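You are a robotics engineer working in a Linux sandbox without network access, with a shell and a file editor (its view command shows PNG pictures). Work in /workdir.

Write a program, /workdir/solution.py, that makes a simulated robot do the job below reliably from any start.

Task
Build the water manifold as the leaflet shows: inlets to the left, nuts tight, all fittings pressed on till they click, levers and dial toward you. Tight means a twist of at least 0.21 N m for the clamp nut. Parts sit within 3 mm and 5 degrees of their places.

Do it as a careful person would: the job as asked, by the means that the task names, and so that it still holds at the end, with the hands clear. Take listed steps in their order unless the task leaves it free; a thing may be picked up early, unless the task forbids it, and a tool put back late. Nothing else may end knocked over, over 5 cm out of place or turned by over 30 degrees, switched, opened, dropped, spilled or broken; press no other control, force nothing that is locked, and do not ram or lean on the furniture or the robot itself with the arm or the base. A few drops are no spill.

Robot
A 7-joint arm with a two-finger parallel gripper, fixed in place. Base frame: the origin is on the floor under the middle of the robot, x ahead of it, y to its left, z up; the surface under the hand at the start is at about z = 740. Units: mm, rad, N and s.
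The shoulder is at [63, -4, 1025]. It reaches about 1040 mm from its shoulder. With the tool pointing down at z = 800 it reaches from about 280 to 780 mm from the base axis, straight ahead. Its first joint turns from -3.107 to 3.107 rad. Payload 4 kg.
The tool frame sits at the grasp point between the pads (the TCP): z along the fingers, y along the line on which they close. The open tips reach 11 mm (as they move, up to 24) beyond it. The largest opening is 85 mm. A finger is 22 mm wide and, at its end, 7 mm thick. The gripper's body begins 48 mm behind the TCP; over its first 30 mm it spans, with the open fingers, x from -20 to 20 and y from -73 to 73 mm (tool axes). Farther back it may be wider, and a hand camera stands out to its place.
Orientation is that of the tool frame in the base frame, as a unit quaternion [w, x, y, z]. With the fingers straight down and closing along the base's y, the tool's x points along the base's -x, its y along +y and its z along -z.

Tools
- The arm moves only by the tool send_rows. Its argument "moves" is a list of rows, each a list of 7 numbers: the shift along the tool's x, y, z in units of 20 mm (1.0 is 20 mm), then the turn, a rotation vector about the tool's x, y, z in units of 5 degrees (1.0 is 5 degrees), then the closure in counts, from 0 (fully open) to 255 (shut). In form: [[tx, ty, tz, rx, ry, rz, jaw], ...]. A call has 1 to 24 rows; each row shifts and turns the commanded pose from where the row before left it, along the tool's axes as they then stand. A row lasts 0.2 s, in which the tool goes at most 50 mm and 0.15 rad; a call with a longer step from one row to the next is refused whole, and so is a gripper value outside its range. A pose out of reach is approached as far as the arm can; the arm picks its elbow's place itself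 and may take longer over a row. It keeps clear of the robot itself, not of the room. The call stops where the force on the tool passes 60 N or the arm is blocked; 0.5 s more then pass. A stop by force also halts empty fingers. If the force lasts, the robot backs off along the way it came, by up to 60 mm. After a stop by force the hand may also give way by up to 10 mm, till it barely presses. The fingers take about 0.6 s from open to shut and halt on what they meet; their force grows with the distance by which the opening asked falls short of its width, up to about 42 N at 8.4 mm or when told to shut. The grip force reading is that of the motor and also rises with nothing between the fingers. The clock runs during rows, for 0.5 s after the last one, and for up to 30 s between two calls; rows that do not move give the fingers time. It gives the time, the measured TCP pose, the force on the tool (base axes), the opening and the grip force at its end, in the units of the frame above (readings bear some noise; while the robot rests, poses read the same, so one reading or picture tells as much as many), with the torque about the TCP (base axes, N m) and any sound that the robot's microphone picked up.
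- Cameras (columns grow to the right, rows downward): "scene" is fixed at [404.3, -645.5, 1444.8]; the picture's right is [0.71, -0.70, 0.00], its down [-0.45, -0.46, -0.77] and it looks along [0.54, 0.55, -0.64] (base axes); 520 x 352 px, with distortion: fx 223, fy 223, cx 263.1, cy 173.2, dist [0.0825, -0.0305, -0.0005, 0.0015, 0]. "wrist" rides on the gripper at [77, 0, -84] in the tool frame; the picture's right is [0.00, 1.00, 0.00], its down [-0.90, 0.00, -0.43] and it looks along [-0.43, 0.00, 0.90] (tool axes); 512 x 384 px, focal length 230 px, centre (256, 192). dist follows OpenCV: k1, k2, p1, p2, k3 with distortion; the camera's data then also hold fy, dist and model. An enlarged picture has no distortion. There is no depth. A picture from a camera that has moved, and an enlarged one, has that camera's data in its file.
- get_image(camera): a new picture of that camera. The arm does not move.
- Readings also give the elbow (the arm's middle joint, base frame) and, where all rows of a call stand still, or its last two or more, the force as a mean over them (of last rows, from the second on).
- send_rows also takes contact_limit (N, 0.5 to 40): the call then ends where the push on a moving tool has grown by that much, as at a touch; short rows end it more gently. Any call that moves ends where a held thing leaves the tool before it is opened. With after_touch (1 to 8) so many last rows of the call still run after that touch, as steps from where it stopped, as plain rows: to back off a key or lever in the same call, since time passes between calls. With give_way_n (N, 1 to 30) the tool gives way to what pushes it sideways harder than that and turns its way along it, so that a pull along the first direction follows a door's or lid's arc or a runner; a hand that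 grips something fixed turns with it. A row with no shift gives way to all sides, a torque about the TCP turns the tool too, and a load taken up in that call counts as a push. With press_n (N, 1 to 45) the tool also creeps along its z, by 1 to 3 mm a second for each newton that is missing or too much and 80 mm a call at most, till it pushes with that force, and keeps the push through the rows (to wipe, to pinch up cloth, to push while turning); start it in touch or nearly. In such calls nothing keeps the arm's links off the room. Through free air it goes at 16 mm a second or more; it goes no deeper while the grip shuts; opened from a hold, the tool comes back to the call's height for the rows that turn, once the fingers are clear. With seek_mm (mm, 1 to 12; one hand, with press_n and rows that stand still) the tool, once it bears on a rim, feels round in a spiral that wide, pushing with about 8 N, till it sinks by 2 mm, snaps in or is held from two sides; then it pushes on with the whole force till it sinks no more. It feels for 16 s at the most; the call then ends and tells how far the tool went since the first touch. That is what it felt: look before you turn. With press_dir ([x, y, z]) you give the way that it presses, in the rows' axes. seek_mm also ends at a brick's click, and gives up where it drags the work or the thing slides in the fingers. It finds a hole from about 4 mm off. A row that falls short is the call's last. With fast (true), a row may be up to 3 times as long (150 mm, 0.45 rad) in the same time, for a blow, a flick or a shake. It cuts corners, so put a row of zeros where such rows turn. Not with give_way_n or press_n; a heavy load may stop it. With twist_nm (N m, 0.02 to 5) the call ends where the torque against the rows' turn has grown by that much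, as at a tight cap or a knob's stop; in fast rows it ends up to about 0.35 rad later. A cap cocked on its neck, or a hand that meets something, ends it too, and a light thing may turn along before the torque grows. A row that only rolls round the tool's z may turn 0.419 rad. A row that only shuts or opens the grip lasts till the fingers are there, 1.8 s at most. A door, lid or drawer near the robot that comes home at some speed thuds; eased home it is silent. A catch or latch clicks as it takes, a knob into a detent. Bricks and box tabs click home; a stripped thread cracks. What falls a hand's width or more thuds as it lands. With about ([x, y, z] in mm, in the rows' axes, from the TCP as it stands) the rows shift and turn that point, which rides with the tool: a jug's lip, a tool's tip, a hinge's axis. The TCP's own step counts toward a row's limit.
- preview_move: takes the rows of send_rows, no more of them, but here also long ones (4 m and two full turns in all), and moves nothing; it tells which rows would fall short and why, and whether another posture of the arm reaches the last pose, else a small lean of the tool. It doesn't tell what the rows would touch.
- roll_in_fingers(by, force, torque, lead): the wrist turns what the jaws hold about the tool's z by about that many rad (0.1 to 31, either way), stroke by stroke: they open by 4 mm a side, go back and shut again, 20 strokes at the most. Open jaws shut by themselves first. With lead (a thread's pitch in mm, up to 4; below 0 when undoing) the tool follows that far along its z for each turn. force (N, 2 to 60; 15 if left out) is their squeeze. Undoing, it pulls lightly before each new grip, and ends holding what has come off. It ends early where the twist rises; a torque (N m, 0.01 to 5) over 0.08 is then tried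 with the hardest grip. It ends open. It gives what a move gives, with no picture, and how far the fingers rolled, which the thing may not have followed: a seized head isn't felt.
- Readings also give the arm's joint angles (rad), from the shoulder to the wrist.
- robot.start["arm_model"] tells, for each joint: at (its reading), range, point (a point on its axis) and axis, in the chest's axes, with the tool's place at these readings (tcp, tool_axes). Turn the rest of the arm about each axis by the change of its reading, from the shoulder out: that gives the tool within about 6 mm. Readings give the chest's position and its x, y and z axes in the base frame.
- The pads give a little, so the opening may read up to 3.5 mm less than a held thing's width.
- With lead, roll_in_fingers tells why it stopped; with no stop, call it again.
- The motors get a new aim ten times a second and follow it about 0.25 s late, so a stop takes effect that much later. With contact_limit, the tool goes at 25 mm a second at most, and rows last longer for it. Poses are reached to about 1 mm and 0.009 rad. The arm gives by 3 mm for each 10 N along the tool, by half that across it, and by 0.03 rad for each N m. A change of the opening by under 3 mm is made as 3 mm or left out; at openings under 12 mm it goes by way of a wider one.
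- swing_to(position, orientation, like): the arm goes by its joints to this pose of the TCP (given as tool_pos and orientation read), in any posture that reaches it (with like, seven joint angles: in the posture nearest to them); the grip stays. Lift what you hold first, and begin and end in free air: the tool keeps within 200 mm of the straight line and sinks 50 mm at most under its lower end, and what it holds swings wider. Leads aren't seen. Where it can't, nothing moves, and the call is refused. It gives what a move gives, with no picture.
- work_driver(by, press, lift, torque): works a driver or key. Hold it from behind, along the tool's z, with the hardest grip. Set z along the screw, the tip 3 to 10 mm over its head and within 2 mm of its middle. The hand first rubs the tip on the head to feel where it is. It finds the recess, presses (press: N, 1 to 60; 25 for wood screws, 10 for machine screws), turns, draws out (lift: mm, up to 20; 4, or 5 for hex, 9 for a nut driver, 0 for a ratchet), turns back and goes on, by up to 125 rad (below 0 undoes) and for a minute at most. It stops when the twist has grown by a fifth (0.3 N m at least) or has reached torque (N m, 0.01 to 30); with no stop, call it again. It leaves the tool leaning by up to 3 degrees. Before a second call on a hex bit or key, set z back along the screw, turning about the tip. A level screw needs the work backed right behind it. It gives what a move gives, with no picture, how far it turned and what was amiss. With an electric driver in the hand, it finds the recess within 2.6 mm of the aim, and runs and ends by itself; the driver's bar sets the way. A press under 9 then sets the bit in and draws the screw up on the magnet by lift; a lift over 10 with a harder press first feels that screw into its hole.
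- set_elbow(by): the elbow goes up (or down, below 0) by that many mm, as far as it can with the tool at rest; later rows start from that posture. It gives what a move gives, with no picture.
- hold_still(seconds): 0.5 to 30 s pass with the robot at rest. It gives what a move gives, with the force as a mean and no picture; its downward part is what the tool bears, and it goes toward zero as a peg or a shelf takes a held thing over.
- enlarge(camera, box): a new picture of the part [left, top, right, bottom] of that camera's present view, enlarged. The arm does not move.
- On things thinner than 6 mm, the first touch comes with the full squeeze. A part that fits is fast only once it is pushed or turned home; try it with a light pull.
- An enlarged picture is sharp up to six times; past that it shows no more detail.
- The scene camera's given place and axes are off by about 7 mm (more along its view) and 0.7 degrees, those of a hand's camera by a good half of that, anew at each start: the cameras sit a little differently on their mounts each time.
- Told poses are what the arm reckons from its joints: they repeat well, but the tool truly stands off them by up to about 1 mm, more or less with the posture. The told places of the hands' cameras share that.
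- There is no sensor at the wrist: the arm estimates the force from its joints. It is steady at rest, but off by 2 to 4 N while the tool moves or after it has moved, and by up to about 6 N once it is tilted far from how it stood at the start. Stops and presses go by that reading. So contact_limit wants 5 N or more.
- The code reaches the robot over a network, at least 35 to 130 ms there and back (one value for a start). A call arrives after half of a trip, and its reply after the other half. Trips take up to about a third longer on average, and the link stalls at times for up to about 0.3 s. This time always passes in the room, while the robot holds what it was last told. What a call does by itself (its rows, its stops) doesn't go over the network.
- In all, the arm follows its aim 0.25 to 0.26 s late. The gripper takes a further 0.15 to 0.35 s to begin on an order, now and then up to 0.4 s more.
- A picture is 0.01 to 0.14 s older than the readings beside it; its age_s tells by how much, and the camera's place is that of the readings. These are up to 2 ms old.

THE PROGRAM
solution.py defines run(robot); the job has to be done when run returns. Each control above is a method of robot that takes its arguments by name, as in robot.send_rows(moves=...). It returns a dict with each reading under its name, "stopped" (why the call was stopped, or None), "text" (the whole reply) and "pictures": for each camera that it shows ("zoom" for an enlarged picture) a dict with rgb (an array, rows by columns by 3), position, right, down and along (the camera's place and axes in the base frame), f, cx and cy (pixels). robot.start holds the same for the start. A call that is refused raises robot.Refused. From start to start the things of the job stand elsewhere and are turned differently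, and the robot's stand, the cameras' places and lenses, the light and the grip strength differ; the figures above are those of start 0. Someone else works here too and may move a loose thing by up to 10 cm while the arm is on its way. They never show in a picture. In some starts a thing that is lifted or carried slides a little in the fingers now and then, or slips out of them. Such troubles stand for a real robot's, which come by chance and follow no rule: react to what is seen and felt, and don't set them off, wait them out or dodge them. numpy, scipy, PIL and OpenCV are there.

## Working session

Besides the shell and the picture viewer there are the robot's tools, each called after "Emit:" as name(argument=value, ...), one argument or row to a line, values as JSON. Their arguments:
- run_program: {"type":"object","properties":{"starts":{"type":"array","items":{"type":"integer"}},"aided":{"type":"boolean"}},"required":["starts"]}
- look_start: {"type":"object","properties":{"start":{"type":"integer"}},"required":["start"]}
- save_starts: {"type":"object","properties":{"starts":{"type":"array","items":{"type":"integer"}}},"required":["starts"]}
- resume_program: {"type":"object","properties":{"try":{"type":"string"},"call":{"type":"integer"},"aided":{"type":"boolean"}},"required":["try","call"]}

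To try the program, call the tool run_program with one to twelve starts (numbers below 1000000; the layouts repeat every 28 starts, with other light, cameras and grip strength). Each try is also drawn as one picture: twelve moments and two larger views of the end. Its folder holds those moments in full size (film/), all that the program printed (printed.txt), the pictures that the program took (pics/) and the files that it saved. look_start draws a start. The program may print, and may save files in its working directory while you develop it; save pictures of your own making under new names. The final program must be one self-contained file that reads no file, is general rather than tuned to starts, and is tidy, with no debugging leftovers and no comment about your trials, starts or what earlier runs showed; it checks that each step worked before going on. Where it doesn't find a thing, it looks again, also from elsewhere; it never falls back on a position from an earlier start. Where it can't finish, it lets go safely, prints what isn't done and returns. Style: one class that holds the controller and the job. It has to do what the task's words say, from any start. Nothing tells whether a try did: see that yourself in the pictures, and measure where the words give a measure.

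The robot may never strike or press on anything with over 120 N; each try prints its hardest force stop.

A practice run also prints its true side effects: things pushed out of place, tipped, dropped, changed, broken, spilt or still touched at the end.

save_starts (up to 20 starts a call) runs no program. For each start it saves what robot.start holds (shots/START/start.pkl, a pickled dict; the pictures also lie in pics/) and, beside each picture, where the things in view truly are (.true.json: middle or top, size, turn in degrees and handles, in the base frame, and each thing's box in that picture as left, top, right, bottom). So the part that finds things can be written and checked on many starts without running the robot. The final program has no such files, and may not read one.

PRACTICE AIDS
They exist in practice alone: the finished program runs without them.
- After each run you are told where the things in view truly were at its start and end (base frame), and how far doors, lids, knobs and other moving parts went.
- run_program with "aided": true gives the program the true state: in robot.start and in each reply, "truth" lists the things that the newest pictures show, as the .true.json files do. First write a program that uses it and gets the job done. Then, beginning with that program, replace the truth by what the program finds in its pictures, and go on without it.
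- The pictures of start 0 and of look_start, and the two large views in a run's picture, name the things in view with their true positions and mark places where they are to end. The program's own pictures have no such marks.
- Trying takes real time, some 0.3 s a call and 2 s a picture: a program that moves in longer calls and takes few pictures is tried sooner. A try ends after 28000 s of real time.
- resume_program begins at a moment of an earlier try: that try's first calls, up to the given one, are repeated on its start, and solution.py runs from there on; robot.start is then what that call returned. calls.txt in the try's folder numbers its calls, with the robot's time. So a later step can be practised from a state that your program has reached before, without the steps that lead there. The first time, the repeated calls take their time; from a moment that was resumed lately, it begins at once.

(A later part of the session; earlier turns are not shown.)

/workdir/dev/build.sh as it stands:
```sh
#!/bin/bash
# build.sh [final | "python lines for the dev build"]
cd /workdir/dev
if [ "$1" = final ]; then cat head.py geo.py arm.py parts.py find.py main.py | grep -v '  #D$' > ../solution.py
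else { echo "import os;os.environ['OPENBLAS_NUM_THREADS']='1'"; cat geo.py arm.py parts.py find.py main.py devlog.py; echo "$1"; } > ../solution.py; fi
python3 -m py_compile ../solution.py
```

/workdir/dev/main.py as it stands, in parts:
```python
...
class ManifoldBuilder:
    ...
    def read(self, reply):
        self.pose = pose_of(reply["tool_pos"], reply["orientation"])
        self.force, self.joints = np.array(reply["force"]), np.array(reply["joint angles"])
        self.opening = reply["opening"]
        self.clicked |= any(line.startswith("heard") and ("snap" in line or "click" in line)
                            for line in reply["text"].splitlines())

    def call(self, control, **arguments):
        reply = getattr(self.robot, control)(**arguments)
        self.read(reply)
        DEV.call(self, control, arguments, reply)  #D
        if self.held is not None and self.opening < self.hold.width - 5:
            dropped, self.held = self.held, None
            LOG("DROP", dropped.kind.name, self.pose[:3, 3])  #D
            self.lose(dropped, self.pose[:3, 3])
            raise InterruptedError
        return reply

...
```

```bash
cd /workdir; sed -n 440,863p dev/main.py
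```

```text
            return np.inf
        strain = np.maximum(np.abs(joints[[4, 6]]) - (1.2, 1.8), 0).sum() + max(0.4 - joints[5], 0) * 4
        return 15 / gap + 30 / body + 2 * strain + max(outside - 50, 0) / 30

    def holds(self, thing, pose, purpose):
        """The holds that can be taken on a thing for a purpose ("mount", "stand" or "fetch"), best first."""
        cloud, queue = apply(pose, thing.kind.cloud), []
        lowest = max(cloud[:, 2].min() + 2.5, self.table + 3) if cloud[:, 2].min() > self.table + 5 else self.table + 1.5
        for index, hold in enumerate(holds_of(thing.kind, pose, lowest, purpose == "mount")):
            lean = np.degrees(np.arccos(np.clip(-hold.hand[2, 2], -1, 1)))
            if purpose == "stand":
                stood = inverse(pose) @ hold.hand
                after = np.degrees(np.arccos(np.clip(-stood[2, 2], -1, 1)))
                if after > (67 if stood[2, 0] > 0 else 56) or abs(stood[2, 1]) > 0.15:
                    continue
                lean = abs(after - 45)
            turning = np.degrees(np.arccos(np.clip(hold.hand[:3, 1] @ self.pose[:3, 1], -1, 1)))
            queue.append((hold.cost + lean / 15 + min(turning, 30) / 100, index, False, hold))
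        heapq.heapify(queue)
        while queue:
            cost, index, rated, hold = heapq.heappop(queue)
            if rated:
                yield hold
            elif distance(hand_form(hold.width + 3, hold.opening), apply(inverse(hold.hand), cloud)).min() > 0.2:
                cost += self.burden(hold.hand, hold.width, hold.opening, thing) - 1
                if cost < np.inf:
                    heapq.heappush(queue, (cost, index, True, hold))

    def seat_for(self, thing, grasp, hold, step):
        """The best of a step's seats that the hand can bring a thing to, or None."""
        base = self.named(step.base)[0]
        seats = [step.seat @ turn(Z, yaw) for yaw in range(0, 360, max(thing.kind.period, 30))]
        hands = [base.pose @ seat @ inverse(grasp) for seat in seats]
        ahead = heading(base.pose[:2, 3] - self.axis)
        costs = [self.burden(hand, hold.width, round(hold.width + 8), thing) + abs(wrap(heading(hand[:3, 0]) - ahead)) / 200
                 for hand in hands]
        return seats[np.argmin(costs)] if min(costs) < np.inf else None

    def direct(self, thing, pose, step):
        """A plan to put a thing in straight from a pose, or None."""
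        for hold in islice(self.holds(thing, pose, "mount"), 10 if thing.kind.period == 360 else 2):
            seat = self.seat_for(thing, inverse(hold.hand) @ pose, hold, step)
            if seat is not None:
                return Record(thing=thing, hold=hold, seat=seat, spot=None)
        return None

    def spots(self, thing, shun=None):
        """Free places on the table within easy reach, best first."""
        grid = np.stack(np.meshgrid(np.arange(-100, 800, 20), np.arange(-700, 800, 20)), -1).reshape(-1, 2)
        out = np.linalg.norm(grid - self.axis, axis=1)
        inside = -np.max(grid @ self.top[:, :2].T + self.top[:, 2], axis=1)
        others = np.vstack([other.cloud[::4, :2] for other in self.things if other is not thing])
        free = cKDTree(others).query(grid)[0]
        cost = (np.linalg.norm(grid - thing.middle[:2], axis=1) / 200 + np.abs(out - 500) / 100
                + np.maximum(110 - free, 0) / 20 + np.maximum(70 - inside, 0) / 30)
        cost[(out < 330) | (out > 660) | (inside < 25) | (free < 38)] = np.inf
        if shun is not None:
            cost[np.linalg.norm(grid - shun.middle[:2], axis=1) < 170] = np.inf
        for _ in range(14):
            if cost.min() < np.inf:
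                spot = grid[np.argmin(cost)]
                cost[np.linalg.norm(grid - spot, axis=1) < 45] = np.inf
                yield spot

    def spot_for(self, thing, grasp, hold, rest, useful, shun=None):
        """A pose on the table to which the hand can bring a thing, resting in a given way, or None."""
        middle = apply(rest, thing.kind.form.middle) * (1, 1, 0)
        for spot in self.spots(thing, shun):
            poses = [shift(*spot, self.table) @ turn(Z, yaw) @ shift(*-middle) @ rest for yaw in range(0, 360, 30)]
            costs = [self.burden(pose @ inverse(grasp), hold.width, hold.opening, thing) for pose in poses]
            for index in np.argsort(costs):
                pose = poses[index]
                on_table = np.max(apply(pose, thing.kind.form.corners)[:, :2] @ self.top[:, :2].T + self.top[:, 2]) < 0
                if costs[index] < 8 and on_table and self.gap(thing.kind.form, pose, [thing]) > 20 and useful(pose):
                    return pose
        return None

    def rest_of(self, thing):
        """How a thing would lie on the table if it were set down as it is."""
        return max(thing.kind.rests, key=lambda rest: rest[2, :3] @ thing.pose[2, :3])

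    def staged(self, thing, purpose, useful, shun=None):
        """A plan to stand a thing up or to fetch it to a free spot, or None."""
        rest = np.eye(4) if purpose == "stand" else self.rest_of(thing)
        for hold in islice(self.holds(thing, thing.pose, purpose), 3):
            spot = self.spot_for(thing, inverse(hold.hand) @ thing.pose, hold, rest, useful, shun)
            if spot is not None:
                return Record(thing=thing, hold=hold, seat=None, spot=spot)
        return None

    def raking(self, thing):
        """A plan to draw a long thing that lies too far out sideways toward the robot, or None."""
        across = thing.pose[:3, np.argmin(np.ptp(thing.kind.form.corners, axis=0)[:2])]
        outward = across * np.sign(across[:2] @ (thing.middle[:2] - self.axis))
        height = thing.high[2] - self.table
        behind = np.max((thing.cloud - thing.middle) @ outward) + 6
        for pull, lean in product(range(40, 200, 30), (15, 25, 35, 45)):
            slant = np.radians(lean)
            edge = np.r_[thing.middle[:2], self.table + 2.5] + outward * (behind + height * np.tan(slant))
            hand = hand_at(edge, heading(outward), lean) @ shift(11, 0, -fingertip(40))
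            moved = shift(*(-pull * outward))
            way = [shift(*(-part * outward)) for part in np.linspace(0, pull + 10, 8)]
            if (all(self.burden(step @ hand, 40, 40, thing) < np.inf for step in way)
                    and all(self.gap(thing.kind.form, step @ thing.pose, [thing]) > 4 for step in way[1:])
                    and next(self.holds(thing, moved @ thing.pose, "fetch"), None)):
                return Record(thing=thing, hold=Record(hand=hand, opening=40), seat=None, spot=None,
                              pull=-(pull + 6) * outward, end=moved @ thing.pose)
        return None

    def plan(self, step):
        """What to do next toward a step: put a part in, stand one up, fetch one or clear the way to one."""
        parts = sorted((thing for thing in self.named(step.kind.name) if thing.loose),
                       key=lambda thing: np.linalg.norm(thing.middle - self.pose[:3, 3]))

        def ready(thing, pose):
            return self.direct(thing, pose, step) if upright(pose) else next(self.holds(thing, pose, "stand"), None)

        def options():
            for thing in parts:
                yield self.direct(thing, thing.pose, step)
            for purpose, thing in product(("stand", "fetch"), parts):
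                if purpose == "fetch" or not upright(thing.pose):
                    yield self.staged(thing, purpose, partial(ready, thing))
            for thing in parts:
                if thing.kind.form.radius > 60:
                    yield self.raking(thing)
            for thing in parts:
                others = [other for other in self.things if other.loose and other is not thing]
                for other in sorted(others, key=lambda other: np.linalg.norm(other.cloud - thing.middle, axis=1).min()):
                    if np.linalg.norm(other.cloud - thing.middle, axis=1).min() < 170:
                        yield self.staged(other, "fetch", lambda pose: True, thing)

        plan = next(filter(None, options()), None)
        if plan is None:
            raise RuntimeError(f"no {step.kind.name} can be taken from where it lies")
        return plan

    # ------------------------------------------------------------ handling

    def pick(self, thing, hold):
        self.set_jaw(hold.opening)
        self.move(hold.hand @ shift(0, 0, -45), within=0.6)
        self.touch(hold.hand, limit=8, stride=5)
        if self.off(hold.hand) < 4:
            self.touch(hold.hand, limit=8)
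        if self.off(hold.hand) > 3:
            LOG("BLOCKED", untwist(inverse(hold.hand) @ self.pose))  #D
            raise InterruptedError
        self.set_jaw(0)
        LOG("pick", thing.kind.name, self.opening, untwist(inverse(hold.hand) @ self.pose))  #D
        if not -3.5 < self.opening - hold.width < 3.5:
            self.set_jaw(hold.opening)
            raise InterruptedError
        grasp = inverse(self.pose) @ thing.pose
        self.held, self.hold, self.grasp = thing, hold, shift(0, -apply(grasp, hold.centre)[1], 0) @ grasp
        lifted = shift(0, 0, 25) @ self.pose
        height = lifted[2, 3] - self.table + 70
        self.move(lifted, stride=12)
        self.move(self.raised(lifted, height))

    def let_go(self, opening):
        """Opens the fingers and backs off to where the camera sees the thing."""
        thing, self.held = self.held, None
        self.place(thing, self.pose @ self.grasp)
        self.set_jaw(opening)
        self.move(self.pose @ shift(0, 0, -25), stride=12)
        self.move(self.pose @ shift(0, 0, 25 - HOVER))

    def put_down(self, spot):
        thing = self.held
        self.travel(shift(0, 0, 80) @ spot @ inverse(self.grasp))
        self.measure_grasp(self.look_at(thing.kind, self.pose @ self.grasp)[-1:])
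        hand = spot @ inverse(self.grasp)
        if self.burden(hand, self.hold.width, self.hold.opening, thing) == np.inf:
            raise InterruptedError
        self.move(shift(0, 0, 30) @ hand, within=1.0)
        rest = self.force
        self.touch(shift(0, 0, 4) @ hand, limit=6, stride=5)
        if self.off(hand) > 7:
            raise InterruptedError
        self.touch(shift(0, 0, -0.7) @ hand, limit=6, stride=1.5)
        LOG("down", untwist(self.pose @ inverse(hand))[3:], self.pose[:3, 3] - hand[:3, 3], self.force - rest)  #D
        self.relax(rest)
        self.let_go(self.hold.opening)
        self.place(thing, spot)

    def put_aside(self):
        """Sets what the hand holds down on a free spot, in whichever way it can."""
        for rest in self.held.kind.rests:
            spot = self.spot_for(self.held, self.grasp, self.hold, rest, lambda pose: True)
            if spot is not None:
                return self.put_down(spot)
        raise RuntimeError(f"there is no room to set the {self.held.kind.name} down")

    def rake(self, plan):
        self.set_jaw(plan.hold.opening)
        self.move(plan.hold.hand @ shift(0, 0, -45), within=0.6)
        self.touch(plan.hold.hand, limit=8, stride=5)
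        self.touch(plan.hold.hand, limit=8)
        if self.off(plan.hold.hand) > 3:
            raise InterruptedError
        start = self.pose
        for part in np.linspace(0, 1, int(np.linalg.norm(plan.pull) / 30) + 2)[1:]:
            self.touch(shift(*(part * plan.pull)) @ plan.hold.hand, limit=15, stride=5)
        drawn = self.pose[:3, 3] - start[:3, 3] - plan.pull
        self.place(plan.thing, shift(*drawn[:2]) @ plan.end)
        self.move(shift(*(-4 * unit(plan.pull) + 20 * Z)) @ self.pose, stride=12)
        self.move(self.pose @ shift(0, 0, 20 - HOVER))

    def aim(self, step, seat):
        """Measures the held part and what takes it in the same pictures. Gives the hand's pose with the part home."""
        base, thing = self.named(step.base)[0], self.held
        views = self.look_at(thing.kind, self.pose @ self.grasp, base.pose @ seat)
        self.measure_grasp(views[-1:])
        pose, found = self.fit(base.kind, base.pose, views, SEATED, (3, 1.5, 1), base,
                               shift(*apply(base.pose, seat[:3, 3])))
        LOG("aim", step.kind.name, (pose @ seat)[:3, 3], (pose @ seat - base.pose @ seat)[:3, 3], found)  #D
        hand = (pose if found > 0.4 else base.pose) @ seat @ inverse(self.grasp)
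        if hand[2, 2] > -0.98 or self.burden(hand, self.hold.width, round(self.hold.width + 8), thing) == np.inf:
            raise InterruptedError
        return hand

    def enter(self, step, seat):
        """Lowers the held part into or onto its seat till it meets resistance.

        Gives the hand's pose with the part home, and the force reading from before the touch."""
        hand = self.named(step.base)[0].pose @ seat @ inverse(self.grasp)
        self.travel(shift(0, 0, step.entry + 65) @ hand)
        needed = {"board": step.entry - 2.5 if step.kind.name != "nut" else 4.0}.get(step.base, 2.5)
        for dx, dy in ((0, 0), (0, 0), (1, 0), (-1, 0), (0, 1), (0, -1), (2, 0), (-2, 0)):
            self.move(shift(0, 0, step.entry + 12) @ hand, stride=20, within=1.0)
            hand = self.aim(step, seat) @ shift(dx, dy)
            self.move(shift(0, 0, step.entry + 3) @ hand, stride=10, within=0.3)
            rest = self.force
            self.touch(shift(0, 0, -2.5) @ hand, limit=7, stride=2)
            depth = hand[2, 3] + step.entry - self.pose[2, 3]
            LOG("enter", step.kind.name, (dx, dy), depth, step.entry, self.pose[:2, 3] - hand[:2, 3], self.force - rest)  #D
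            if depth > needed:
                return hand, rest
            self.move(shift(0, 0, depth + 6) @ self.pose, stride=8)
        raise InterruptedError

    def press(self, hand, rest, pivot, loads):
        """Pushes a fitting on, ever harder, and rocks it about its socket, till it clicks."""
        for most in loads:
            for _ in range(20):
                load = self.force - rest
                if self.clicked or load[2] > most:
                    break
                if self.pose[2, 3] < hand[2, 3] - 5:
                    return
                self.nudge((*(0.7 * (hand[:2, 3] - self.pose[:2, 3]) + 0.2 * load[:2]), -2.5))
            for axis, degrees in ((3, 2), (4, 2), (5, 4)):
                LOG("press", most, axis, self.pose[2, 3] - hand[2, 3], self.force - rest, self.clicked)  #D
                if self.clicked:
                    return
                sway = np.outer((1, 1, 0, -1, -1, -1, -1, 0, 1, 1, 0), np.eye(6)[axis] * degrees / 10)
                self.send(np.c_[sway, np.full(len(sway), self.jaw)], about=[0, 0, float(pivot)])

    def push_on(self, hand, rest):
        """Presses the held fitting home and lets it go."""
        thing, opening = self.held, round(self.hold.width + 8)
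        home = hand @ self.grasp
        by_friction = thing.kind.name == "cap"
        self.press(hand, rest, self.grasp[2, 3] - 6, (24,) if by_friction else (26, 34, 42, 48))
        self.relax(rest)
        if not self.clicked and not by_friction:
            self.move(shift(0, 0, SOCKET_DEPTH + 30) @ hand, stride=4)
            raise InterruptedError
        self.let_go(opening)
        if not self.clicked:
            height = thing.kind.form.corners[:, 2].max()
            hand = hand_at(apply(home, (0, 0, height + fingertip(0))), heading(hand[:3, 0]))
            self.set_jaw(0)
            self.move(shift(0, 0, SOCKET_DEPTH + 3) @ hand, within=0.5)
            rest = self.force
            self.touch(hand, stride=2)
            self.press(hand, rest, fingertip(0) + height - 6, (30, 40, 48))
            self.relax(rest)
            self.move(shift(0, 0, HOVER) @ hand)
        self.place(thing, home)

    def tighten(self, hand, rest):
        """Runs the held nut down its stud till it is tight."""
        self.relax(rest, keep=2)
        thing, self.held = self.held, None
        home, tight = hand @ self.grasp, False
        for _ in range(8):
            reply = self.call("roll_in_fingers", by=31, lead=THREAD_LEAD, torque=NUT_TORQUE)
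            LOG("roll", self.pose[2, 3] - hand[2, 3], reply["stopped"], reply["fingers rolled"])  #D
            tight = "torque" in (reply["stopped"] or "")
            if tight:
                break
        self.jaw = float(np.clip(3 * (85 - self.opening), 0, 255))
        self.place(thing, home)
        self.move(shift(0, 0, 25) @ self.pose, stride=12)
        self.move(shift(0, 0, HOVER - 25) @ self.pose)
        return tight

    def inspect(self, thing, step, seat):
        """Looks at a part that was put in. Gives its shift and turn from its seat, or None if it isn't there."""
        base = self.named(step.base)[0]
        views = self.look_at(thing.kind, thing.pose)
        seen, _ = self.fit(base.kind, base.pose, views, SEATED, (2, 1), base, shift(*apply(base.pose, seat[:3, 3])))
        spread = ON_SPIGOT if thing.kind.form.radius < 60 else (2, 2, 2, 0.5, 0.5, 1, 0.01)
        turns = range(0, 60, 15) if thing.kind.name == "nut" else (0,)
        pose, found = max((self.fit(thing.kind, seen @ seat @ turn(Z, yaw), views[-1:], spread, skip=thing) for yaw in turns),
                          key=lambda fit: fit[1])
        error = inverse(seen @ seat) @ pose
        LOG("inspect", thing.kind.name, untwist(error), found)  #D
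        if found < 0.4:
            return None
        self.place(thing, base.pose @ seat @ error)
        return untwist(error)

    def swivel(self, thing, by):
        """Turns a fitting on its spigot."""
        hold = next(self.holds(thing, thing.pose, "mount"), None)
        if hold is not None:
            self.set_jaw(hold.opening)
            self.travel(hold.hand @ shift(0, 0, -HOVER))
            self.move(hold.hand @ shift(0, 0, -45), within=0.6)
            self.touch(hold.hand @ shift(0, 0, -1), limit=8, stride=5)
            self.set_jaw(0)
            self.move(self.pose @ turn(Z, -by))
            self.set_jaw(hold.opening)
            self.move(self.pose @ shift(0, 0, -HOVER), stride=20)

    def put_in(self, step, seat):
        """Puts the held part in, makes it fast and checks that it sits as it should."""
        thing, self.clicked = self.held, False
        hand, rest = self.enter(step, seat)
        if step.base != "board":
            self.push_on(hand, rest)
            fast = self.clicked
        elif thing.kind.name == "nut":
            fast = self.tighten(hand, rest)
        else:
            self.relax(rest)
            self.let_go(round(self.hold.width + 8))
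            fast = None
        thing.loose = not fast
        error = self.inspect(thing, step, seat)
        for _ in range(3):
            if fast and thing.kind.period == 360 and error is not None and abs(error[5]) > 2.2:
                self.swivel(thing, -error[5])
                error = self.inspect(thing, step, seat)
        if fast is None and error is not None and np.abs(error[:3]).max() < 2.8 and np.abs(error[3:]).max() < 3:
            thing.loose = False
            self.place(thing, self.named(step.base)[0].pose @ seat @ twist(error * (1, 1, 0, 0, 0, 1)))
        return not thing.loose

    def advance(self, step):
        """Does the next thing toward a step. Tells whether the step is done."""
        watched = None
        for _ in range(5):
            plan = self.plan(step)
            hover = plan.hold.hand @ shift(0, 0, -HOVER)
            DEV.plan(self, plan)  #D
            if watched is plan.thing and self.off(hover) < 15:
                break
            if self.off(hover) > 10:
                self.travel(hover)
            self.watch(plan.thing)
            watched = plan.thing
        else:
            raise InterruptedError
        if plan.seat is None and plan.spot is None:
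            self.rake(plan)
            return False
        self.pick(plan.thing, plan.hold)
        if plan.seat is None:
            self.put_down(plan.spot)
            return False
        return self.put_in(step, plan.seat)

    def back_away(self):
        """Gets the hand out from among the things after a move went wrong."""
        if self.pose[2, 3] < self.table + 150:
            way = shift(0, 0, 60) @ self.pose if self.held else self.pose @ shift(0, 0, -70)
            with suppress(InterruptedError):
                self.move(way, stride=15)

    def do_step(self, step):
        for _ in range(16):
            try:
                if self.held:
                    self.put_aside()
                self.seek(step.kind)
                if self.advance(step):
                    return
            except (InterruptedError, self.robot.Refused):
                DEV.trouble()  #D
                self.back_away()
        raise RuntimeError(f"the {step.kind.name} would not go in")

    def withdraw(self):
        """Sets down what the hand still holds and takes the hand clear."""
        for _ in range(3):
            try:
                if self.held:
                    self.put_aside()
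                return self.travel(turn(Z, 15) @ hand_at((480, 0, SURVEY_HEIGHT), 0, 25))
            except (InterruptedError, RuntimeError, self.robot.Refused):
                self.back_away()

    def build(self):
        done = 0
        try:
            self.take_stock()
            for step in STEPS:
                DEV.step(self, done)  #D
                self.do_step(step)
                done += 1
        except (InterruptedError, RuntimeError, self.robot.Refused) as trouble:
            DEV.trouble()  #D
            print(f"Not finished: {str(trouble) or 'the arm was stopped'}. Still to be put in:",
                  ", ".join(step.kind.name for step in STEPS[done:]))
        self.withdraw()


def run(robot):
    ManifoldBuilder(robot).build()
    DEV.end()  #D
```

```bash
cd /workdir; cat dev/find.py dev/devlog.py dev/t2.py dev/t3.py dev/why.py
```

```text
# ---------------------------------------------------------------- finding things on the table

def likeness(chart, paint):
    """How much each cell of a chart looks like a paint, from 0 to 1."""
    light, colour, cell = chart.tones[..., 0], chart.tones[..., 1:], chart.cell
    strength = np.linalg.norm(colour, axis=2)
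    grey = np.clip((0.09 - strength) / 0.04, 0, 1)
    if paint == "black":
        dark = np.clip((-0.4 - light) / 0.3, 0, 1) * np.clip((0.16 - strength) / 0.06, 0, 1)
        wide = cv2.morphologyEx((dark > 0.5).astype(np.uint8), cv2.MORPH_OPEN, np.ones((int(52 / cell),) * 2))
        return dark * (cv2.dilate(wide, np.ones((int(40 / cell),) * 2)) == 0)
    if paint == "hole":
        return np.clip((ndimage.grey_closing(light, int(13 / cell) | 1) - light - 0.15) / 0.3, 0, 1)
    if paint == "paper":
        busy = cv2.blur(np.linalg.norm(chart.edges, axis=2), (int(30 / cell),) * 2)
        white = cv2.blur(np.clip(light / 0.12, 0, 1) * grey, (int(30 / cell),) * 2)
        return np.clip((busy - 0.15) / 0.15, 0, 1) * np.clip(white / 0.3, 0, 1)
    if paint == "white":
        coarse = cv2.resize(light, None, fx=cell / 8, fy=cell / 8, interpolation=cv2.INTER_AREA)
        around = cv2.resize(ndimage.median_filter(coarse, 9), light.shape[::-1])
        return np.clip((light - around - 0.02) / 0.1, 0, 1) * grey
    wanted = TONES[PAINT[paint], 1:]
    along = colour @ unit(wanted)
    vivid = np.clip(along / np.linalg.norm(wanted) / 0.25 - 0.8, 0, 1)
    return vivid * np.clip((along / (strength + 1e-6) - 0.84) / 0.08, 0, 1)


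def grain(tones):
    """Two maps that hold the direction of edges as a doubled angle; faint edges count less."""
    weighed = tones * np.float32((0.5, 1, 1))
    dx, dy = (cv2.Sobel(weighed, cv2.CV_32F, *order, ksize=1, scale=0.5) for order in ((1, 0), (0, 1)))
    xx, yy, xy = (cv2.transform(term, np.ones((1, 3))) for term in (dx * dx, dy * dy, dx * dy))
    total = xx + yy + 0.015 ** 2
    return cv2.merge([(xx - yy) / total, 2 * xy / total])


def chart_of(views, middle, half, cell=2.0):
    """Lays pictures flat on a level rectangle round a point; each cell comes from the one that shows it best."""
    xs, ys = (np.arange(middle[k] - half[k], middle[k] + half[k], cell) for k in (0, 1))
    points = np.stack(np.meshgrid(xs, ys, [middle[2]]), -1)[:, :, 0]
    cells = points.shape[:2]
    chart = Record(points=points, cell=cell, tones=np.zeros((*cells, 3), np.float32), paints={},
                   edges=np.zeros((*cells, 2), np.float32), source=np.full(cells, -1),
                   eyes=[view.pose[:3, 3] for view in views])
    best = np.zeros(cells)
    for index, view in enumerate(views):
        local = apply(inverse(view.pose), points)
        worth = shown(view, local) * view.f * (view.pose[2, 3] - middle[2]) ** 2 / np.linalg.norm(local, axis=2) ** 3
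        better = worth > best
        if better.any():
            blur = 0.4 * cell * np.median(view.f / local[better, 2])
            tones = sample(cv2.GaussianBlur(view.tones, (0, 0), blur), project(view, local))
            chart.tones[better], chart.edges[better] = tones[better], grain(tones)[better]
            best[better], chart.source[better] = worth[better], index
    chart.free = chart.source >= 0
    return chart


def flatten(corners, eye, corner, cell):
    """Where points fall on a chart as seen from an eye, in sixteenths of a cell."""
    flat = eye[:2] + (corners - eye)[:, :2] * (eye[2] - corner[2]) / np.maximum(eye[2] - corners[:, 2:], 20)
    return np.round((flat - corner[:2]) / cell * 16).astype(np.int32)


def cover(chart, solids, pose):
    """Strikes the cells that a known thing takes up off a chart."""
    for index, eye in enumerate(chart.eyes):
        mask = np.zeros(chart.free.shape, np.uint8)
        for _, corners in solids:
            hull = cv2.convexHull(flatten(apply(pose, corners), eye, chart.points[0, 0], chart.cell))
            cv2.fillConvexPoly(mask, hull, 1, cv2.LINE_8, 4)
        chart.free &= (cv2.dilate(mask, np.ones((5, 5))) == 0) | (chart.source != index)


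def sketch(form, pose, eye, corner, size, cell):
    """Paints a shape as a chart would show it from an eye. Gives the paints and their tones."""
    paints, shade = np.zeros((size, size), np.uint8), np.zeros((size, size), np.float32)
    solids = [(paint, apply(pose, corners)) for paint, corners in form.solids]
    solids.sort(key=lambda solid: (round(solid[1][:, 2].mean()), -np.linalg.norm(solid[1].mean(0) - eye)))
    for paint, corners in solids:
        marks = flatten(corners, eye, corner, cell)
        hull = cv2.convexHull(marks)
        cv2.fillConvexPoly(paints, hull, paint, cv2.LINE_8, 4)
        cv2.fillConvexPoly(shade, hull, -0.3, cv2.LINE_8, 4)
        axis = corners[len(corners) // 2:].mean(0) - corners[:len(corners) // 2].mean(0)
        if axis[2] > 0.95 * np.linalg.norm(axis):
            cv2.fillConvexPoly(shade, marks[len(marks) // 2:], 0.3, cv2.LINE_8, 4)
    tones = TONES.astype(np.float32)[paints]
    tones[..., 0] += shade
    return paints, tones


def template_of(kind, paints, tones, cell):
    """Weights that rate a piece of a chart: the key paints inside and not round them, and edges along the outline."""
    layers, ring = [], np.ones((2 * int(np.ceil(5 / cell)) + 1,) * 2, np.uint8)
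    for paint, weight in kind.keys.items():
        inside = (paints == PAINT[paint]).astype(np.uint8)
        around = cv2.dilate(inside, ring) - inside
        layers.append(weight * (inside / max(inside.sum(), 1) - 0.7 * around / max(around.sum(), 1)))
    edges = grain(cv2.GaussianBlur(tones, (0, 0), 0.5))
    edges *= (1 - sum(kind.keys.values())) / max(np.linalg.norm(edges, axis=2).sum(), 1)
    return np.dstack(layers + [edges]).astype(np.float32)


def search(chart, kind, floor, allowed, most):
    """Allowed places of a chart where a thing seems to rest on a floor, best first: (score, pose)."""
    for paint in kind.keys:
        if paint not in chart.paints:
            chart.paints[paint] = likeness(chart, paint).astype(np.float32)
    thin = max(1, round(kind.form.radius / 45 / chart.cell))
    features = np.dstack([chart.paints[paint] for paint in kind.keys] + [chart.edges]) * chart.free[..., None]
    features = cv2.blur(features, (thin | 1,) * 2)[::thin, ::thin]
    cell, points, source = chart.cell * thin, chart.points[::thin, ::thin], chart.source[::thin, ::thin]
    rim = int((np.linalg.norm(kind.form.corners, axis=1).max() + 12) / cell)
    size, window = 2 * rim + 1, (rim // 2 | 1,) * 2
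    pieces = sliding_window_view(np.pad(features, ((rim, rim), (rim, rim), (0, 0))), (size, size, features.shape[2]))

    def templates(poses, at, eye):
        corner = at - (rim * cell, rim * cell, 0)
        drawn = (sketch(kind.form, shift(*at[:2], floor) @ pose, eye, corner, size, cell) for pose in poses)
        return np.array([template_of(kind, paints, tones, cell) for paints, tones in drawn])

    def rate(cells, bank):
        flat, batches = bank.reshape(len(bank), -1).T, np.array_split(cells, len(cells) // 100 + 1)
        return np.vstack([pieces[batch[:, 0], batch[:, 1]].reshape(len(batch), len(flat)) @ flat for batch in batches])

    step, trials = min(12.0, np.degrees(2 * cell / kind.form.radius)), []
    for rest in kind.rests:
        period = kind.period if upright(rest) else 360
        trials += [turn(Z, yaw) @ rest for yaw in np.linspace(0, period, int(np.ceil(period / step)), endpoint=False)]
    bank = templates(trials, points[0, 0], points[0, 0] + 450 * Z)
    usual = cv2.blur((bank[-1, ..., 0] > 0).astype(np.float32), window)[rim, rim]
    hopeful = allowed[::thin, ::thin] & (source >= 0) & (cv2.blur(features[..., 0], window) > 0.3 * usual)
    cells = np.argwhere(hopeful)
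    cells = cells[cells.sum(1) % 2 == 0]
    scores, found = rate(cells, bank), []
    rough = scores.max(1)
    while len(found) < most and np.any(rough > 0.2):
        peak = np.argmax(rough)
        rough[np.linalg.norm(cells - cells[peak], axis=1) < max(22, 0.3 * kind.form.radius) / cell] = 0
        likely, at = [trials[index] for index in np.argsort(-scores[peak])[:14]], tuple(cells[peak])
        near = np.clip(cells[peak] + np.argwhere(np.ones((11, 11))) - 5, 0, np.array(hopeful.shape) - 1)
        exact = rate(near, templates(likely, points[at], chart.eyes[source[at]]))
        where, which = np.unravel_index(np.argmax(exact), exact.shape)
        found.append((float(exact.max()), shift(*points[tuple(near[where])][:2], floor) @ likely[which]))
    return sorted(found, key=lambda item: -item[0])


def search_leaflet(chart, floor, allowed):
    """Rough poses of the leaflet: the straight near edge of the largest patch of printed paper."""
    paper = ((likeness(chart, "paper") > 0.5) & chart.free & allowed).astype(np.uint8)
    for operation, width in ((cv2.MORPH_OPEN, 10), (cv2.MORPH_CLOSE, 70), (cv2.MORPH_OPEN, 50)):
        disc = cv2.getStructuringElement(cv2.MORPH_ELLIPSE, (int(width / chart.cell) | 1,) * 2)
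        paper = cv2.morphologyEx(paper, operation, disc)
    count, labels, sizes, _ = cv2.connectedComponentsWithStats(paper)
    found = []
    for label in 1 + np.argsort(-sizes[1:count, cv2.CC_STAT_AREA])[:2]:
        points, edges = chart.points[labels == label], []
        for yaw in heading(points.mean(0)) + np.arange(-60, 61):
            depth, along, _ = (points @ turn(Z, yaw)[:3, :3]).T
            for front in np.percentile(depth, (0.5, 2, 5)):
                step = np.sum(np.sign(depth - front) * (np.abs(depth - front) < 14))
                edges.append((step, yaw, front, np.percentile(along[depth < front + 45], (1, 99)).mean()))
        _, yaw, front, along = max(edges)
        score = 0.7 * min(1.0, max(edges)[0] * chart.cell ** 2 / (14 * 380))
        if score > 0.3:
            found += [(score, turn(Z, yaw) @ shift(front + 4, along + aside, floor)) for aside in range(-72, 73, 18)]
    return found
import os,time,pickle,traceback,sys
cv2.setNumThreads(1)
def _fmt(x):
    if isinstance(x,(float,np.floating)): return '%.2f'%x
    if isinstance(x,np.ndarray): return '['+' '.join('%.1f'%v for v in x.ravel())+']'
    if isinstance(x,(list,tuple)): return '('+' '.join(_fmt(v) for v in x)+')'
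    return str(x)
def LOG(*a):
    with open('log.txt','a') as f: f.write('#%d %ds p%d '%(DEV.n,DEV.t,DEV.pics)+' '.join(_fmt(x) for x in a)+'\n')
class DEV:
    n=0;t=0;pics=0;t0=time.time();fits=0;charts=0;troubles=0;stop_at=99;draw=True
    known=('t','tool_pos','orientation','force','ft_torque','opening','finger_force','joint angles','elbow','chest position','chest axes','mean force','fingers rolled','strokes')
    def call(s,control,args,reply):
        DEV.n+=1;DEV.t=reply.get('t',DEV.t)
        r={k:v for k,v in reply.items() if k!='pictures'}
        r['pictures']={k:{**p,'rgb':cv2.imencode('.png',p['rgb'])[1]} for k,p in (reply.get('pictures') or {}).items() if control in('get_image','enlarge')}
        if r['pictures']: DEV.pics+=1
        if DEV.n==1: pickle.dump(s.robot.start,open('rec.pkl','wb'))
        with open('rec.pkl','ab') as f: pickle.dump((control,args,r),f)
        heard=[l for l in reply['text'].splitlines() if l.startswith('heard')]
        if heard or (reply['stopped'] and 'contact_limit' not in args and control!='roll_in_fingers'): LOG('  >',control,reply['stopped'],heard,s.force)
    def fit(s,kind,pose,views,values,found):
        if not DEV.draw: return
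        v=views[-1];line=outline(kind.form,inverse(v.pose)@pose,v,s.hiders(v,kind.form,pose,None) if 0 else ())
        im=v.rgb.copy()
        for p in line.pixels: cv2.circle(im,tuple(np.round(p*16).astype(int)),8,(0,255,0),-1,cv2.LINE_8,4)
        cv2.putText(im,'%s %.2f #%d'%(kind.name,found,DEV.n),(4,14),0,.5,(255,255,0))
        os.makedirs('fits',exist_ok=True);DEV.fits+=1
        cv2.imwrite('fits/%04d_%03d_%s_%02d.jpg'%(DEV.n,DEV.fits,kind.name.replace(' ',''),found*100),im[...,::-1])
    def chart(s,ch):
        t=ch.tones;im=np.clip(150*np.exp(t[...,:1])*(1+np.dstack([1.5*t[...,1]-t[...,2],-1.5*t[...,1]-t[...,2],2*t[...,2]])),0,255).astype('u1').copy()
        cv2.drawContours(im,cv2.findContours((~ch.free&(ch.source>=0)).astype('u1'),0,1)[0],-1,(0,255,0),1)
        DEV.charts+=1;cv2.imwrite('chart%d.jpg'%DEV.charts,im[...,::-1])
    def plan(s,p):
        h=p.hold.hand;LOG('plan',p.thing.kind.name,p.thing.middle,'mount' if p.seat is not None else 'rake' if p.spot is None else ('to',p.spot[:3,3],'up' if upright(p.spot) else 'lying'),'yaw %d lean %d'%(heading(h[:3,1])+90,np.degrees(np.arccos(min(1,-h[2,2])))),'w',p.hold.opening,'q',s.joints[[2,4,5,6]])
    def trouble():
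        DEV.troubles+=1;LOG('TROUBLE',repr(sys.exc_info()[1])[:200],[(f.name,f.lineno) for f in traceback.extract_tb(sys.exc_info()[2])][-4:])
    def step(s,i):
        LOG('== step',i,STEPS[i].kind.name,'cpu',time.process_time())
        pickle.dump({k:v for k,v in s.__dict__.items() if k!='robot'},open('state%d.pkl'%i,'wb'))
        if i>=DEV.stop_at: raise RuntimeError('dev stop')
    def end():
        LOG('end');print('troubles',DEV.troubles,'calls',DEV.n,'t',int(DEV.t),'cpu',int(time.process_time()),'wall',int(time.time()-DEV.t0))
import pickle,time,os,sys
exec(open('/workdir/solution.py').read())
for s in (1,5,11,19):
    os.makedirs(f'/tmp/t{s}',exist_ok=True);os.chdir(f'/tmp/t{s}');os.system('rm -rf log.txt fits');DEV.charts=0
    st=pickle.load(open(f'/workdir/shots/{s}/start.pkl','rb'));b=ManifoldBuilder(Record(start=st));V=[]
    for l in pickle.load(open(f'/workdir/runs/011_start{s}/log.pkl','rb')):
        b.pose=l['T'];b.call=lambda c,**k:dict(pictures=dict(wrist=l['pic'],zoom=l['pic']));V.append(b.photograph(l['box']))
    t=time.time();b.find(V,b.missing());print(s,round(time.time()-t,1),[k.name for k in b.missing()]);print(open('log.txt').read().replace('#0 0s p0 find ',''))
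    pickle.dump({k:v for k,v in b.__dict__.items() if k not in('robot','call')},open('state.pkl','wb'))
import pickle,time,os,sys
exec(open('/workdir/dev/why.py').read())
def dry(f):
    b=ManifoldBuilder.__new__(ManifoldBuilder);b.__dict__.update(pickle.load(open(f,'rb')))
    for t in b.things: t.kind=KINDS[t.kind.name]
    B=b.named('board')[0]
    if B.pose[0,0]<0: b.place(B,B.pose@turn(Z,180))
    b.bound();b.pose=turn(Z,15)@hand_at((570,0,1110),0,25);n=[0]
    def move(*p,**k): b.pose=p[-1];n[0]+=len(p)
    b.move=move;out=[];t0=time.process_time();worst=0
    for st in STEPS:
        o=''
        try:
            for it in range(5):
                t=time.process_time();p=b.plan(st);worst=max(worst,time.process_time()-t);b.opening=40
                b.travel(p.hold.hand@shift(0,0,-HOVER));th=p.thing;was=upright(th.pose)
                if p.seat is None and p.spot is None: o+='R';b.place(th,p.end);continue
                b.held,b.hold,b.grasp,b.opening=th,p.hold,inverse(p.hold.hand)@th.pose,p.hold.width
                L=shift(0,0,25)@p.hold.hand;b.pose=b.raised(L,L[2,3]-b.table+70)
                goal=p.spot if p.seat is None else b.named(st.base)[0].pose@p.seat
                b.travel(shift(0,0,80)@goal@inverse(b.grasp));b.place(th,goal);b.held=None;b.pose=goal@inverse(b.grasp)@shift(0,0,-HOVER)
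                if p.seat is not None: th.loose=False;o+='m';break
                o+='x' if th.kind is not st.kind else 's' if upright(goal) and not was else 'f'
        except (RuntimeError,InterruptedError) as e: o+='!'+repr(e)[:22];b.held=None
        out.append(o)
        if o[-1]!='m':
            pickle.dump({k:v for k,v in b.__dict__.items() if k!='move'},open('/tmp/fail_%s.pkl'%f.split('/')[-2],'wb'))
            for t in b.named(st.kind.name):
                if t.loose: print('  ',t.kind.name,t.middle.round(),round(heading(t.pose[:3,2 if not upright(t.pose) else 0])),[reasons(b,t,q) for q in ('mount','stand','fetch')])
            break
    print(f.split('/')[-2],' '.join(out),'cpu %.0f worst %.1f rows %d'%(time.process_time()-t0,worst,n[0]))
for f in sys.argv[1:]: dry(f)
import pickle,time,os,sys,collections
exec(open('/workdir/solution.py').read());os.chdir('/tmp');DEV.draw=False
def load(f):
    b=ManifoldBuilder.__new__(ManifoldBuilder);b.__dict__.update(pickle.load(open(f,'rb')))
    for t in b.things: t.kind=KINDS[t.kind.name]
    if b.top is None: b.bound()
    return b
def why(b,hand,w,o,t):
    hover=hand@shift(0,0,-HOVER);f=hand_form(w,o);c=apply(hand,f.corners)
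    for n,p in (('ik',hand),('ikhover',hover),('iklift',shift(0,0,25)@hand)):
        if joints_for(b.arm,p) is None: return n
    if c[f.corners[:,2]<-40,2].min()-b.table<12: return 'body'
    if np.max(c[:,:2]@b.room[:,:2].T+b.room[:,2])>115: return 'outside'
    for n,p,m in (('gap',hand,2),('gaphover',hover,12)):
        for x in b.things:
            if x is not t and b.gap(f,p,[y for y in b.things if y is not x])<m: return n+':'+x.kind.name
    return 'ok%.0f'%b.burden(hand,w,o,t)
def reasons(b,t,purpose):
    C=collections.Counter()
    for h in holds_of(t.kind,t.pose,b.table+1.5,purpose=='mount'):
        if purpose=='stand' and (-h.hand[:3,2]@t.pose[:3,2]<np.cos(np.radians(67)) or abs(h.hand[:3,1]@t.pose[:3,2])>.15): continue
        C['self' if distance(hand_form(h.width+3,h.opening),apply(inverse(h.hand),t.cloud)).min()<=.2 else why(b,h.hand,h.width,h.opening,t)]+=1
    return dict(C)
```

```bash
cd /workdir; dev/build.sh "DEV.stop_at=4"; ls runs | tail -3
```

```text
019_start0
020_start0
021_start0
```

Emit:
run_program(
  starts=[0,19],
)

```text
start 0: the program crashed; ended at 10 s after 4 calls; force stops 0; side effects: none; picture: runs/022_start0/film.png
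truly, at the start (base frame, mm): red manifold bar middle [625.0, 53.0, 762.0], turned -90.0 degrees; blue manifold bar middle [568.0, 53.0, 762.0], turned -90.0 degrees; clamp strap middle [578.0, 359.0, 745.0], turned -48.0 degrees; clamp strap middle [577.0, -201.0, 745.0], turned -177.0 degrees; red push-fit valve middle [453.0, 433.0, 751.0], turned -12.0 degrees; red push-fit valve middle [683.0, 542.0, 751.0], turned -56.0 degrees; white stop cap middle [321.0, 275.0, 753.0], turned -38.0 degrees; red push-fit valve middle [712.0, 467.0, 751.0], turned 0.0 degrees; red push-fit valve middle [675.0, 138.0, 751.0], turned -178.0 degrees; white stop cap middle [320.0, 154.0, 753.0], turned -30.0 degrees; blue push-fit valve middle [457.0, -201.0, 751.0], turned 180.0 degrees; blue push-fit valve middle [693.0, -18.0, 751.0], turned -100.0 degrees; blue push-fit valve middle [364.0, -73.0, 751.0], turned -8.0 degrees; pressure gauge middle [371.0, -135.0, 751.0], turned 8.0 degrees; blue push-fit valve middle [477.0, -382.0, 751.0], turned -92.0 degrees; blue push-fit valve middle [448.0, -139.0, 753.0], turned -98.0 degrees
truly, at the end (base frame, mm): red manifold bar middle [625.0, 53.0, 762.0], turned -90.0 degrees; blue manifold bar middle [568.0, 53.0, 762.0], turned -90.0 degrees; clamp strap middle [578.0, 359.0, 745.0], turned -48.0 degrees; clamp strap middle [577.0, -201.0, 745.0], turned -177.0 degrees; red push-fit valve middle [453.0, 433.0, 751.0], turned -12.0 degrees; red push-fit valve middle [683.0, 542.0, 751.0], turned -56.0 degrees; white stop cap middle [321.0, 275.0, 753.0], turned -38.0 degrees; red push-fit valve middle [712.0, 467.0, 751.0], turned 0.0 degrees; red push-fit valve middle [675.0, 138.0, 751.0], turned -178.0 degrees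; white stop cap middle [320.0, 154.0, 753.0], turned -30.0 degrees; blue push-fit valve middle [457.0, -201.0, 751.0], turned 180.0 degrees; blue push-fit valve middle [693.0, -18.0, 751.0], turned -100.0 degrees; blue push-fit valve middle [364.0, -73.0, 751.0], turned -8.0 degrees; pressure gauge middle [371.0, -135.0, 751.0], turned 8.0 degrees; blue push-fit valve middle [477.0, -382.0, 751.0], turned -92.0 degrees; blue push-fit valve middle [448.0, -139.0, 753.0], turned -98.0 degrees
Traceback (most recent call last):
  File "solution.py", line 1557, in run
    ManifoldBuilder(robot).build()
    ~~~~~~~~~~~~~~~~~~~~~~~~~~~~^^
  File "solution.py", line 1544, in build
    self.take_stock()
    ~~~~~~~~~~~~~~~^^
  File "solution.py", line 1031, in take_stock
    views = self.survey(**plan)
  File "solution.py", line 910, in survey
    views += self.overview()
             ~~~~~~~~~~~~~^^
  File "solution.py", line 901, in overview
    plain = self.photograph()
  File "solution.py", line 864, in photograph
    picture = self.call("get_image", camera="wrist")["pictures"]["wrist"]
              ~~~~~~~~~^^^^^^^^^^^^^^^^^^^^^^^^^^^^^
  File "solution.py", line 748, in call
    self.read(reply)
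    ~~~~~~~~~^^^^^^^
  File "solution.py", line 740, in read
    self.pose = pose_of(reply["tool_pos"], reply["orientation"])
                        ~~~~~^^^^^^^^^^^^
KeyError: 'tool_pos'

start 19: the program crashed; ended at 11 s after 4 calls; force stops 0; side effects: none; picture: runs/022_start19/film.png
truly, at the start (base frame, mm): red manifold bar middle [652.0, 162.0, 762.0], turned 87.0 degrees; blue manifold bar middle [580.0, 93.0, 762.0], turned -91.0 degrees; clamp strap middle [596.0, 579.0, 745.0], turned -22.0 degrees; clamp strap middle [695.0, -107.0, 745.0], turned -57.0 degrees; red push-fit valve middle [658.0, 422.0, 751.0], turned -126.0 degrees; red push-fit valve middle [567.0, 487.0, 751.0], turned -143.0 degrees; white stop cap middle [595.0, 393.0, 753.0], turned -13.0 degrees; red push-fit valve middle [467.0, 421.0, 751.0], turned 99.0 degrees; red push-fit valve middle [349.0, 532.0, 751.0], turned 87.0 degrees; white stop cap middle [431.0, 494.0, 753.0], turned 133.0 degrees; blue push-fit valve middle [357.0, -349.0, 751.0], turned -176.0 degrees; blue push-fit valve middle [341.0, -36.0, 751.0], turned 155.0 degrees; blue push-fit valve middle [362.0, -198.0, 751.0], turned -80.0 degrees; pressure gauge middle [478.0, -316.0, 751.0], turned 6.0 degrees; blue push-fit valve middle [600.0, -269.0, 751.0], turned 62.0 degrees; blue push-fit valve middle [556.0, -186.0, 751.0], turned -63.0 degrees
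truly, at the end (base frame, mm): red manifold bar middle [652.0, 162.0, 762.0], turned 87.0 degrees; blue manifold bar middle [580.0, 93.0, 762.0], turned -91.0 degrees; clamp strap middle [596.0, 579.0, 745.0], turned -22.0 degrees; clamp strap middle [695.0, -107.0, 745.0], turned -57.0 degrees; red push-fit valve middle [658.0, 422.0, 751.0], turned -126.0 degrees; red push-fit valve middle [567.0, 487.0, 751.0], turned -143.0 degrees; white stop cap middle [595.0, 393.0, 753.0], turned -13.0 degrees; red push-fit valve middle [467.0, 421.0, 751.0], turned 99.0 degrees; red push-fit valve middle [349.0, 532.0, 751.0], turned 87.0 degrees; white stop cap middle [431.0, 494.0, 753.0], turned 133.0 degrees; blue push-fit valve middle [357.0, -349.0, 751.0], turned -176.0 degrees; blue push-fit valve middle [341.0, -36.0, 751.0], turned 155.0 degrees; blue push-fit valve middle [362.0, -198.0, 751.0], turned -80.0 degrees; pressure gauge middle [478.0, -316.0, 751.0], turned 6.0 degrees; blue push-fit valve middle [600.0, -269.0, 751.0], turned 62.0 degrees; blue push-fit valve middle [556.0, -186.0, 751.0], turned -63.0 degrees
Traceback (most recent call last):
  File "solution.py", line 1557, in run
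    ManifoldBuilder(robot).build()
    ~~~~~~~~~~~~~~~~~~~~~~~~~~~~^^
  File "solution.py", line 1544, in build
    self.take_stock()
    ~~~~~~~~~~~~~~~^^
  File "solution.py", line 1031, in take_stock
    views = self.survey(**plan)
  File "solution.py", line 910, in survey
    views += self.overview()
             ~~~~~~~~~~~~~^^
  File "solution.py", line 901, in overview
    plain = self.photograph()
  File "solution.py", line 864, in photograph
    picture = self.call("get_image", camera="wrist")["pictures"]["wrist"]
              ~~~~~~~~~^^^^^^^^^^^^^^^^^^^^^^^^^^^^^
  File "solution.py", line 748, in call
    self.read(reply)
    ~~~~~~~~~^^^^^^^
  File "solution.py", line 740, in read
    self.pose = pose_of(reply["tool_pos"], reply["orientation"])
                        ~~~~~^^^^^^^^^^^^
KeyError: 'tool_pos'
```

```bash
cd /workdir; python3 - <<'E'
import re
p='dev/main.py';s=open(p).read()
s=s.replace('''        reply = getattr(self.robot, control)(**arguments)
        self.read(reply)
''','''        reply = getattr(self.robot, control)(**arguments)
        if "tool_pos" in reply:
            self.read(reply)
''')
open(p,'w').write(s)
p='dev/devlog.py';s=open(p).read()
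s=s.replace("reply['text'].splitlines()","reply.get('text','').splitlines()").replace("(reply['stopped'] and","(reply.get('stopped') and")
open(p,'w').write(s)
E
dev/build.sh "DEV.stop_at=4"
```

```text
(no output)
```

Emit:
run_program(
  starts=[0],
)

```text
start 0: the program ran to its end; ended at 228 s after 174 calls; force stops 0; side effects: none; picture: runs/023_start0/film.png
truly, at the start (base frame, mm): red manifold bar middle [625.0, 53.0, 762.0], turned -90.0 degrees; blue manifold bar middle [568.0, 53.0, 762.0], turned -90.0 degrees; clamp strap middle [578.0, 359.0, 745.0], turned -48.0 degrees; clamp strap middle [577.0, -201.0, 745.0], turned -177.0 degrees; red push-fit valve middle [453.0, 433.0, 751.0], turned -12.0 degrees; red push-fit valve middle [683.0, 542.0, 751.0], turned -56.0 degrees; white stop cap middle [321.0, 275.0, 753.0], turned -38.0 degrees; red push-fit valve middle [712.0, 467.0, 751.0], turned 0.0 degrees; red push-fit valve middle [675.0, 138.0, 751.0], turned -178.0 degrees; white stop cap middle [320.0, 154.0, 753.0], turned -30.0 degrees; blue push-fit valve middle [457.0, -201.0, 751.0], turned 180.0 degrees; blue push-fit valve middle [693.0, -18.0, 751.0], turned -100.0 degrees; blue push-fit valve middle [364.0, -73.0, 751.0], turned -8.0 degrees; pressure gauge middle [371.0, -135.0, 751.0], turned 8.0 degrees; blue push-fit valve middle [477.0, -382.0, 751.0], turned -92.0 degrees; blue push-fit valve middle [448.0, -139.0, 753.0], turned -98.0 degrees
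truly, at the end (base frame, mm): red manifold bar middle [501.0, 63.0, 786.0], turned -90.0 degrees; blue manifold bar middle [421.0, 64.0, 786.0], turned -90.0 degrees; clamp strap middle [461.0, -99.0, 795.0], turned 0.0 degrees; clamp strap middle [461.0, 200.0, 795.0], turned -180.0 degrees; red push-fit valve middle [453.0, 433.0, 751.0], turned -12.0 degrees; red push-fit valve middle [683.0, 542.0, 751.0], turned -56.0 degrees; white stop cap middle [321.0, 275.0, 753.0], turned -38.0 degrees; red push-fit valve middle [712.0, 467.0, 751.0], turned 0.0 degrees; red push-fit valve middle [675.0, 138.0, 751.0], turned -178.0 degrees; white stop cap middle [320.0, 154.0, 753.0], turned -30.0 degrees; blue push-fit valve middle [457.0, -201.0, 751.0], turned 180.0 degrees; blue push-fit valve middle [693.0, -18.0, 751.0], turned -100.0 degrees; blue push-fit valve middle [364.0, -73.0, 751.0], turned -8.0 degrees; pressure gauge middle [371.0, -135.0, 751.0], turned 8.0 degrees; blue push-fit valve middle [477.0, -382.0, 751.0], turned -92.0 degrees; blue push-fit valve middle [448.0, -139.0, 753.0], turned -98.0 degrees
Not finished: dev stop. Still to be put in: nut, nut, red valve, red valve, red valve, red valve, cap, cap, blue valve, blue valve, blue valve, blue valve, blue valve, gauge
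troubles 1 calls 174 t 228 cpu 15 wall 216
```

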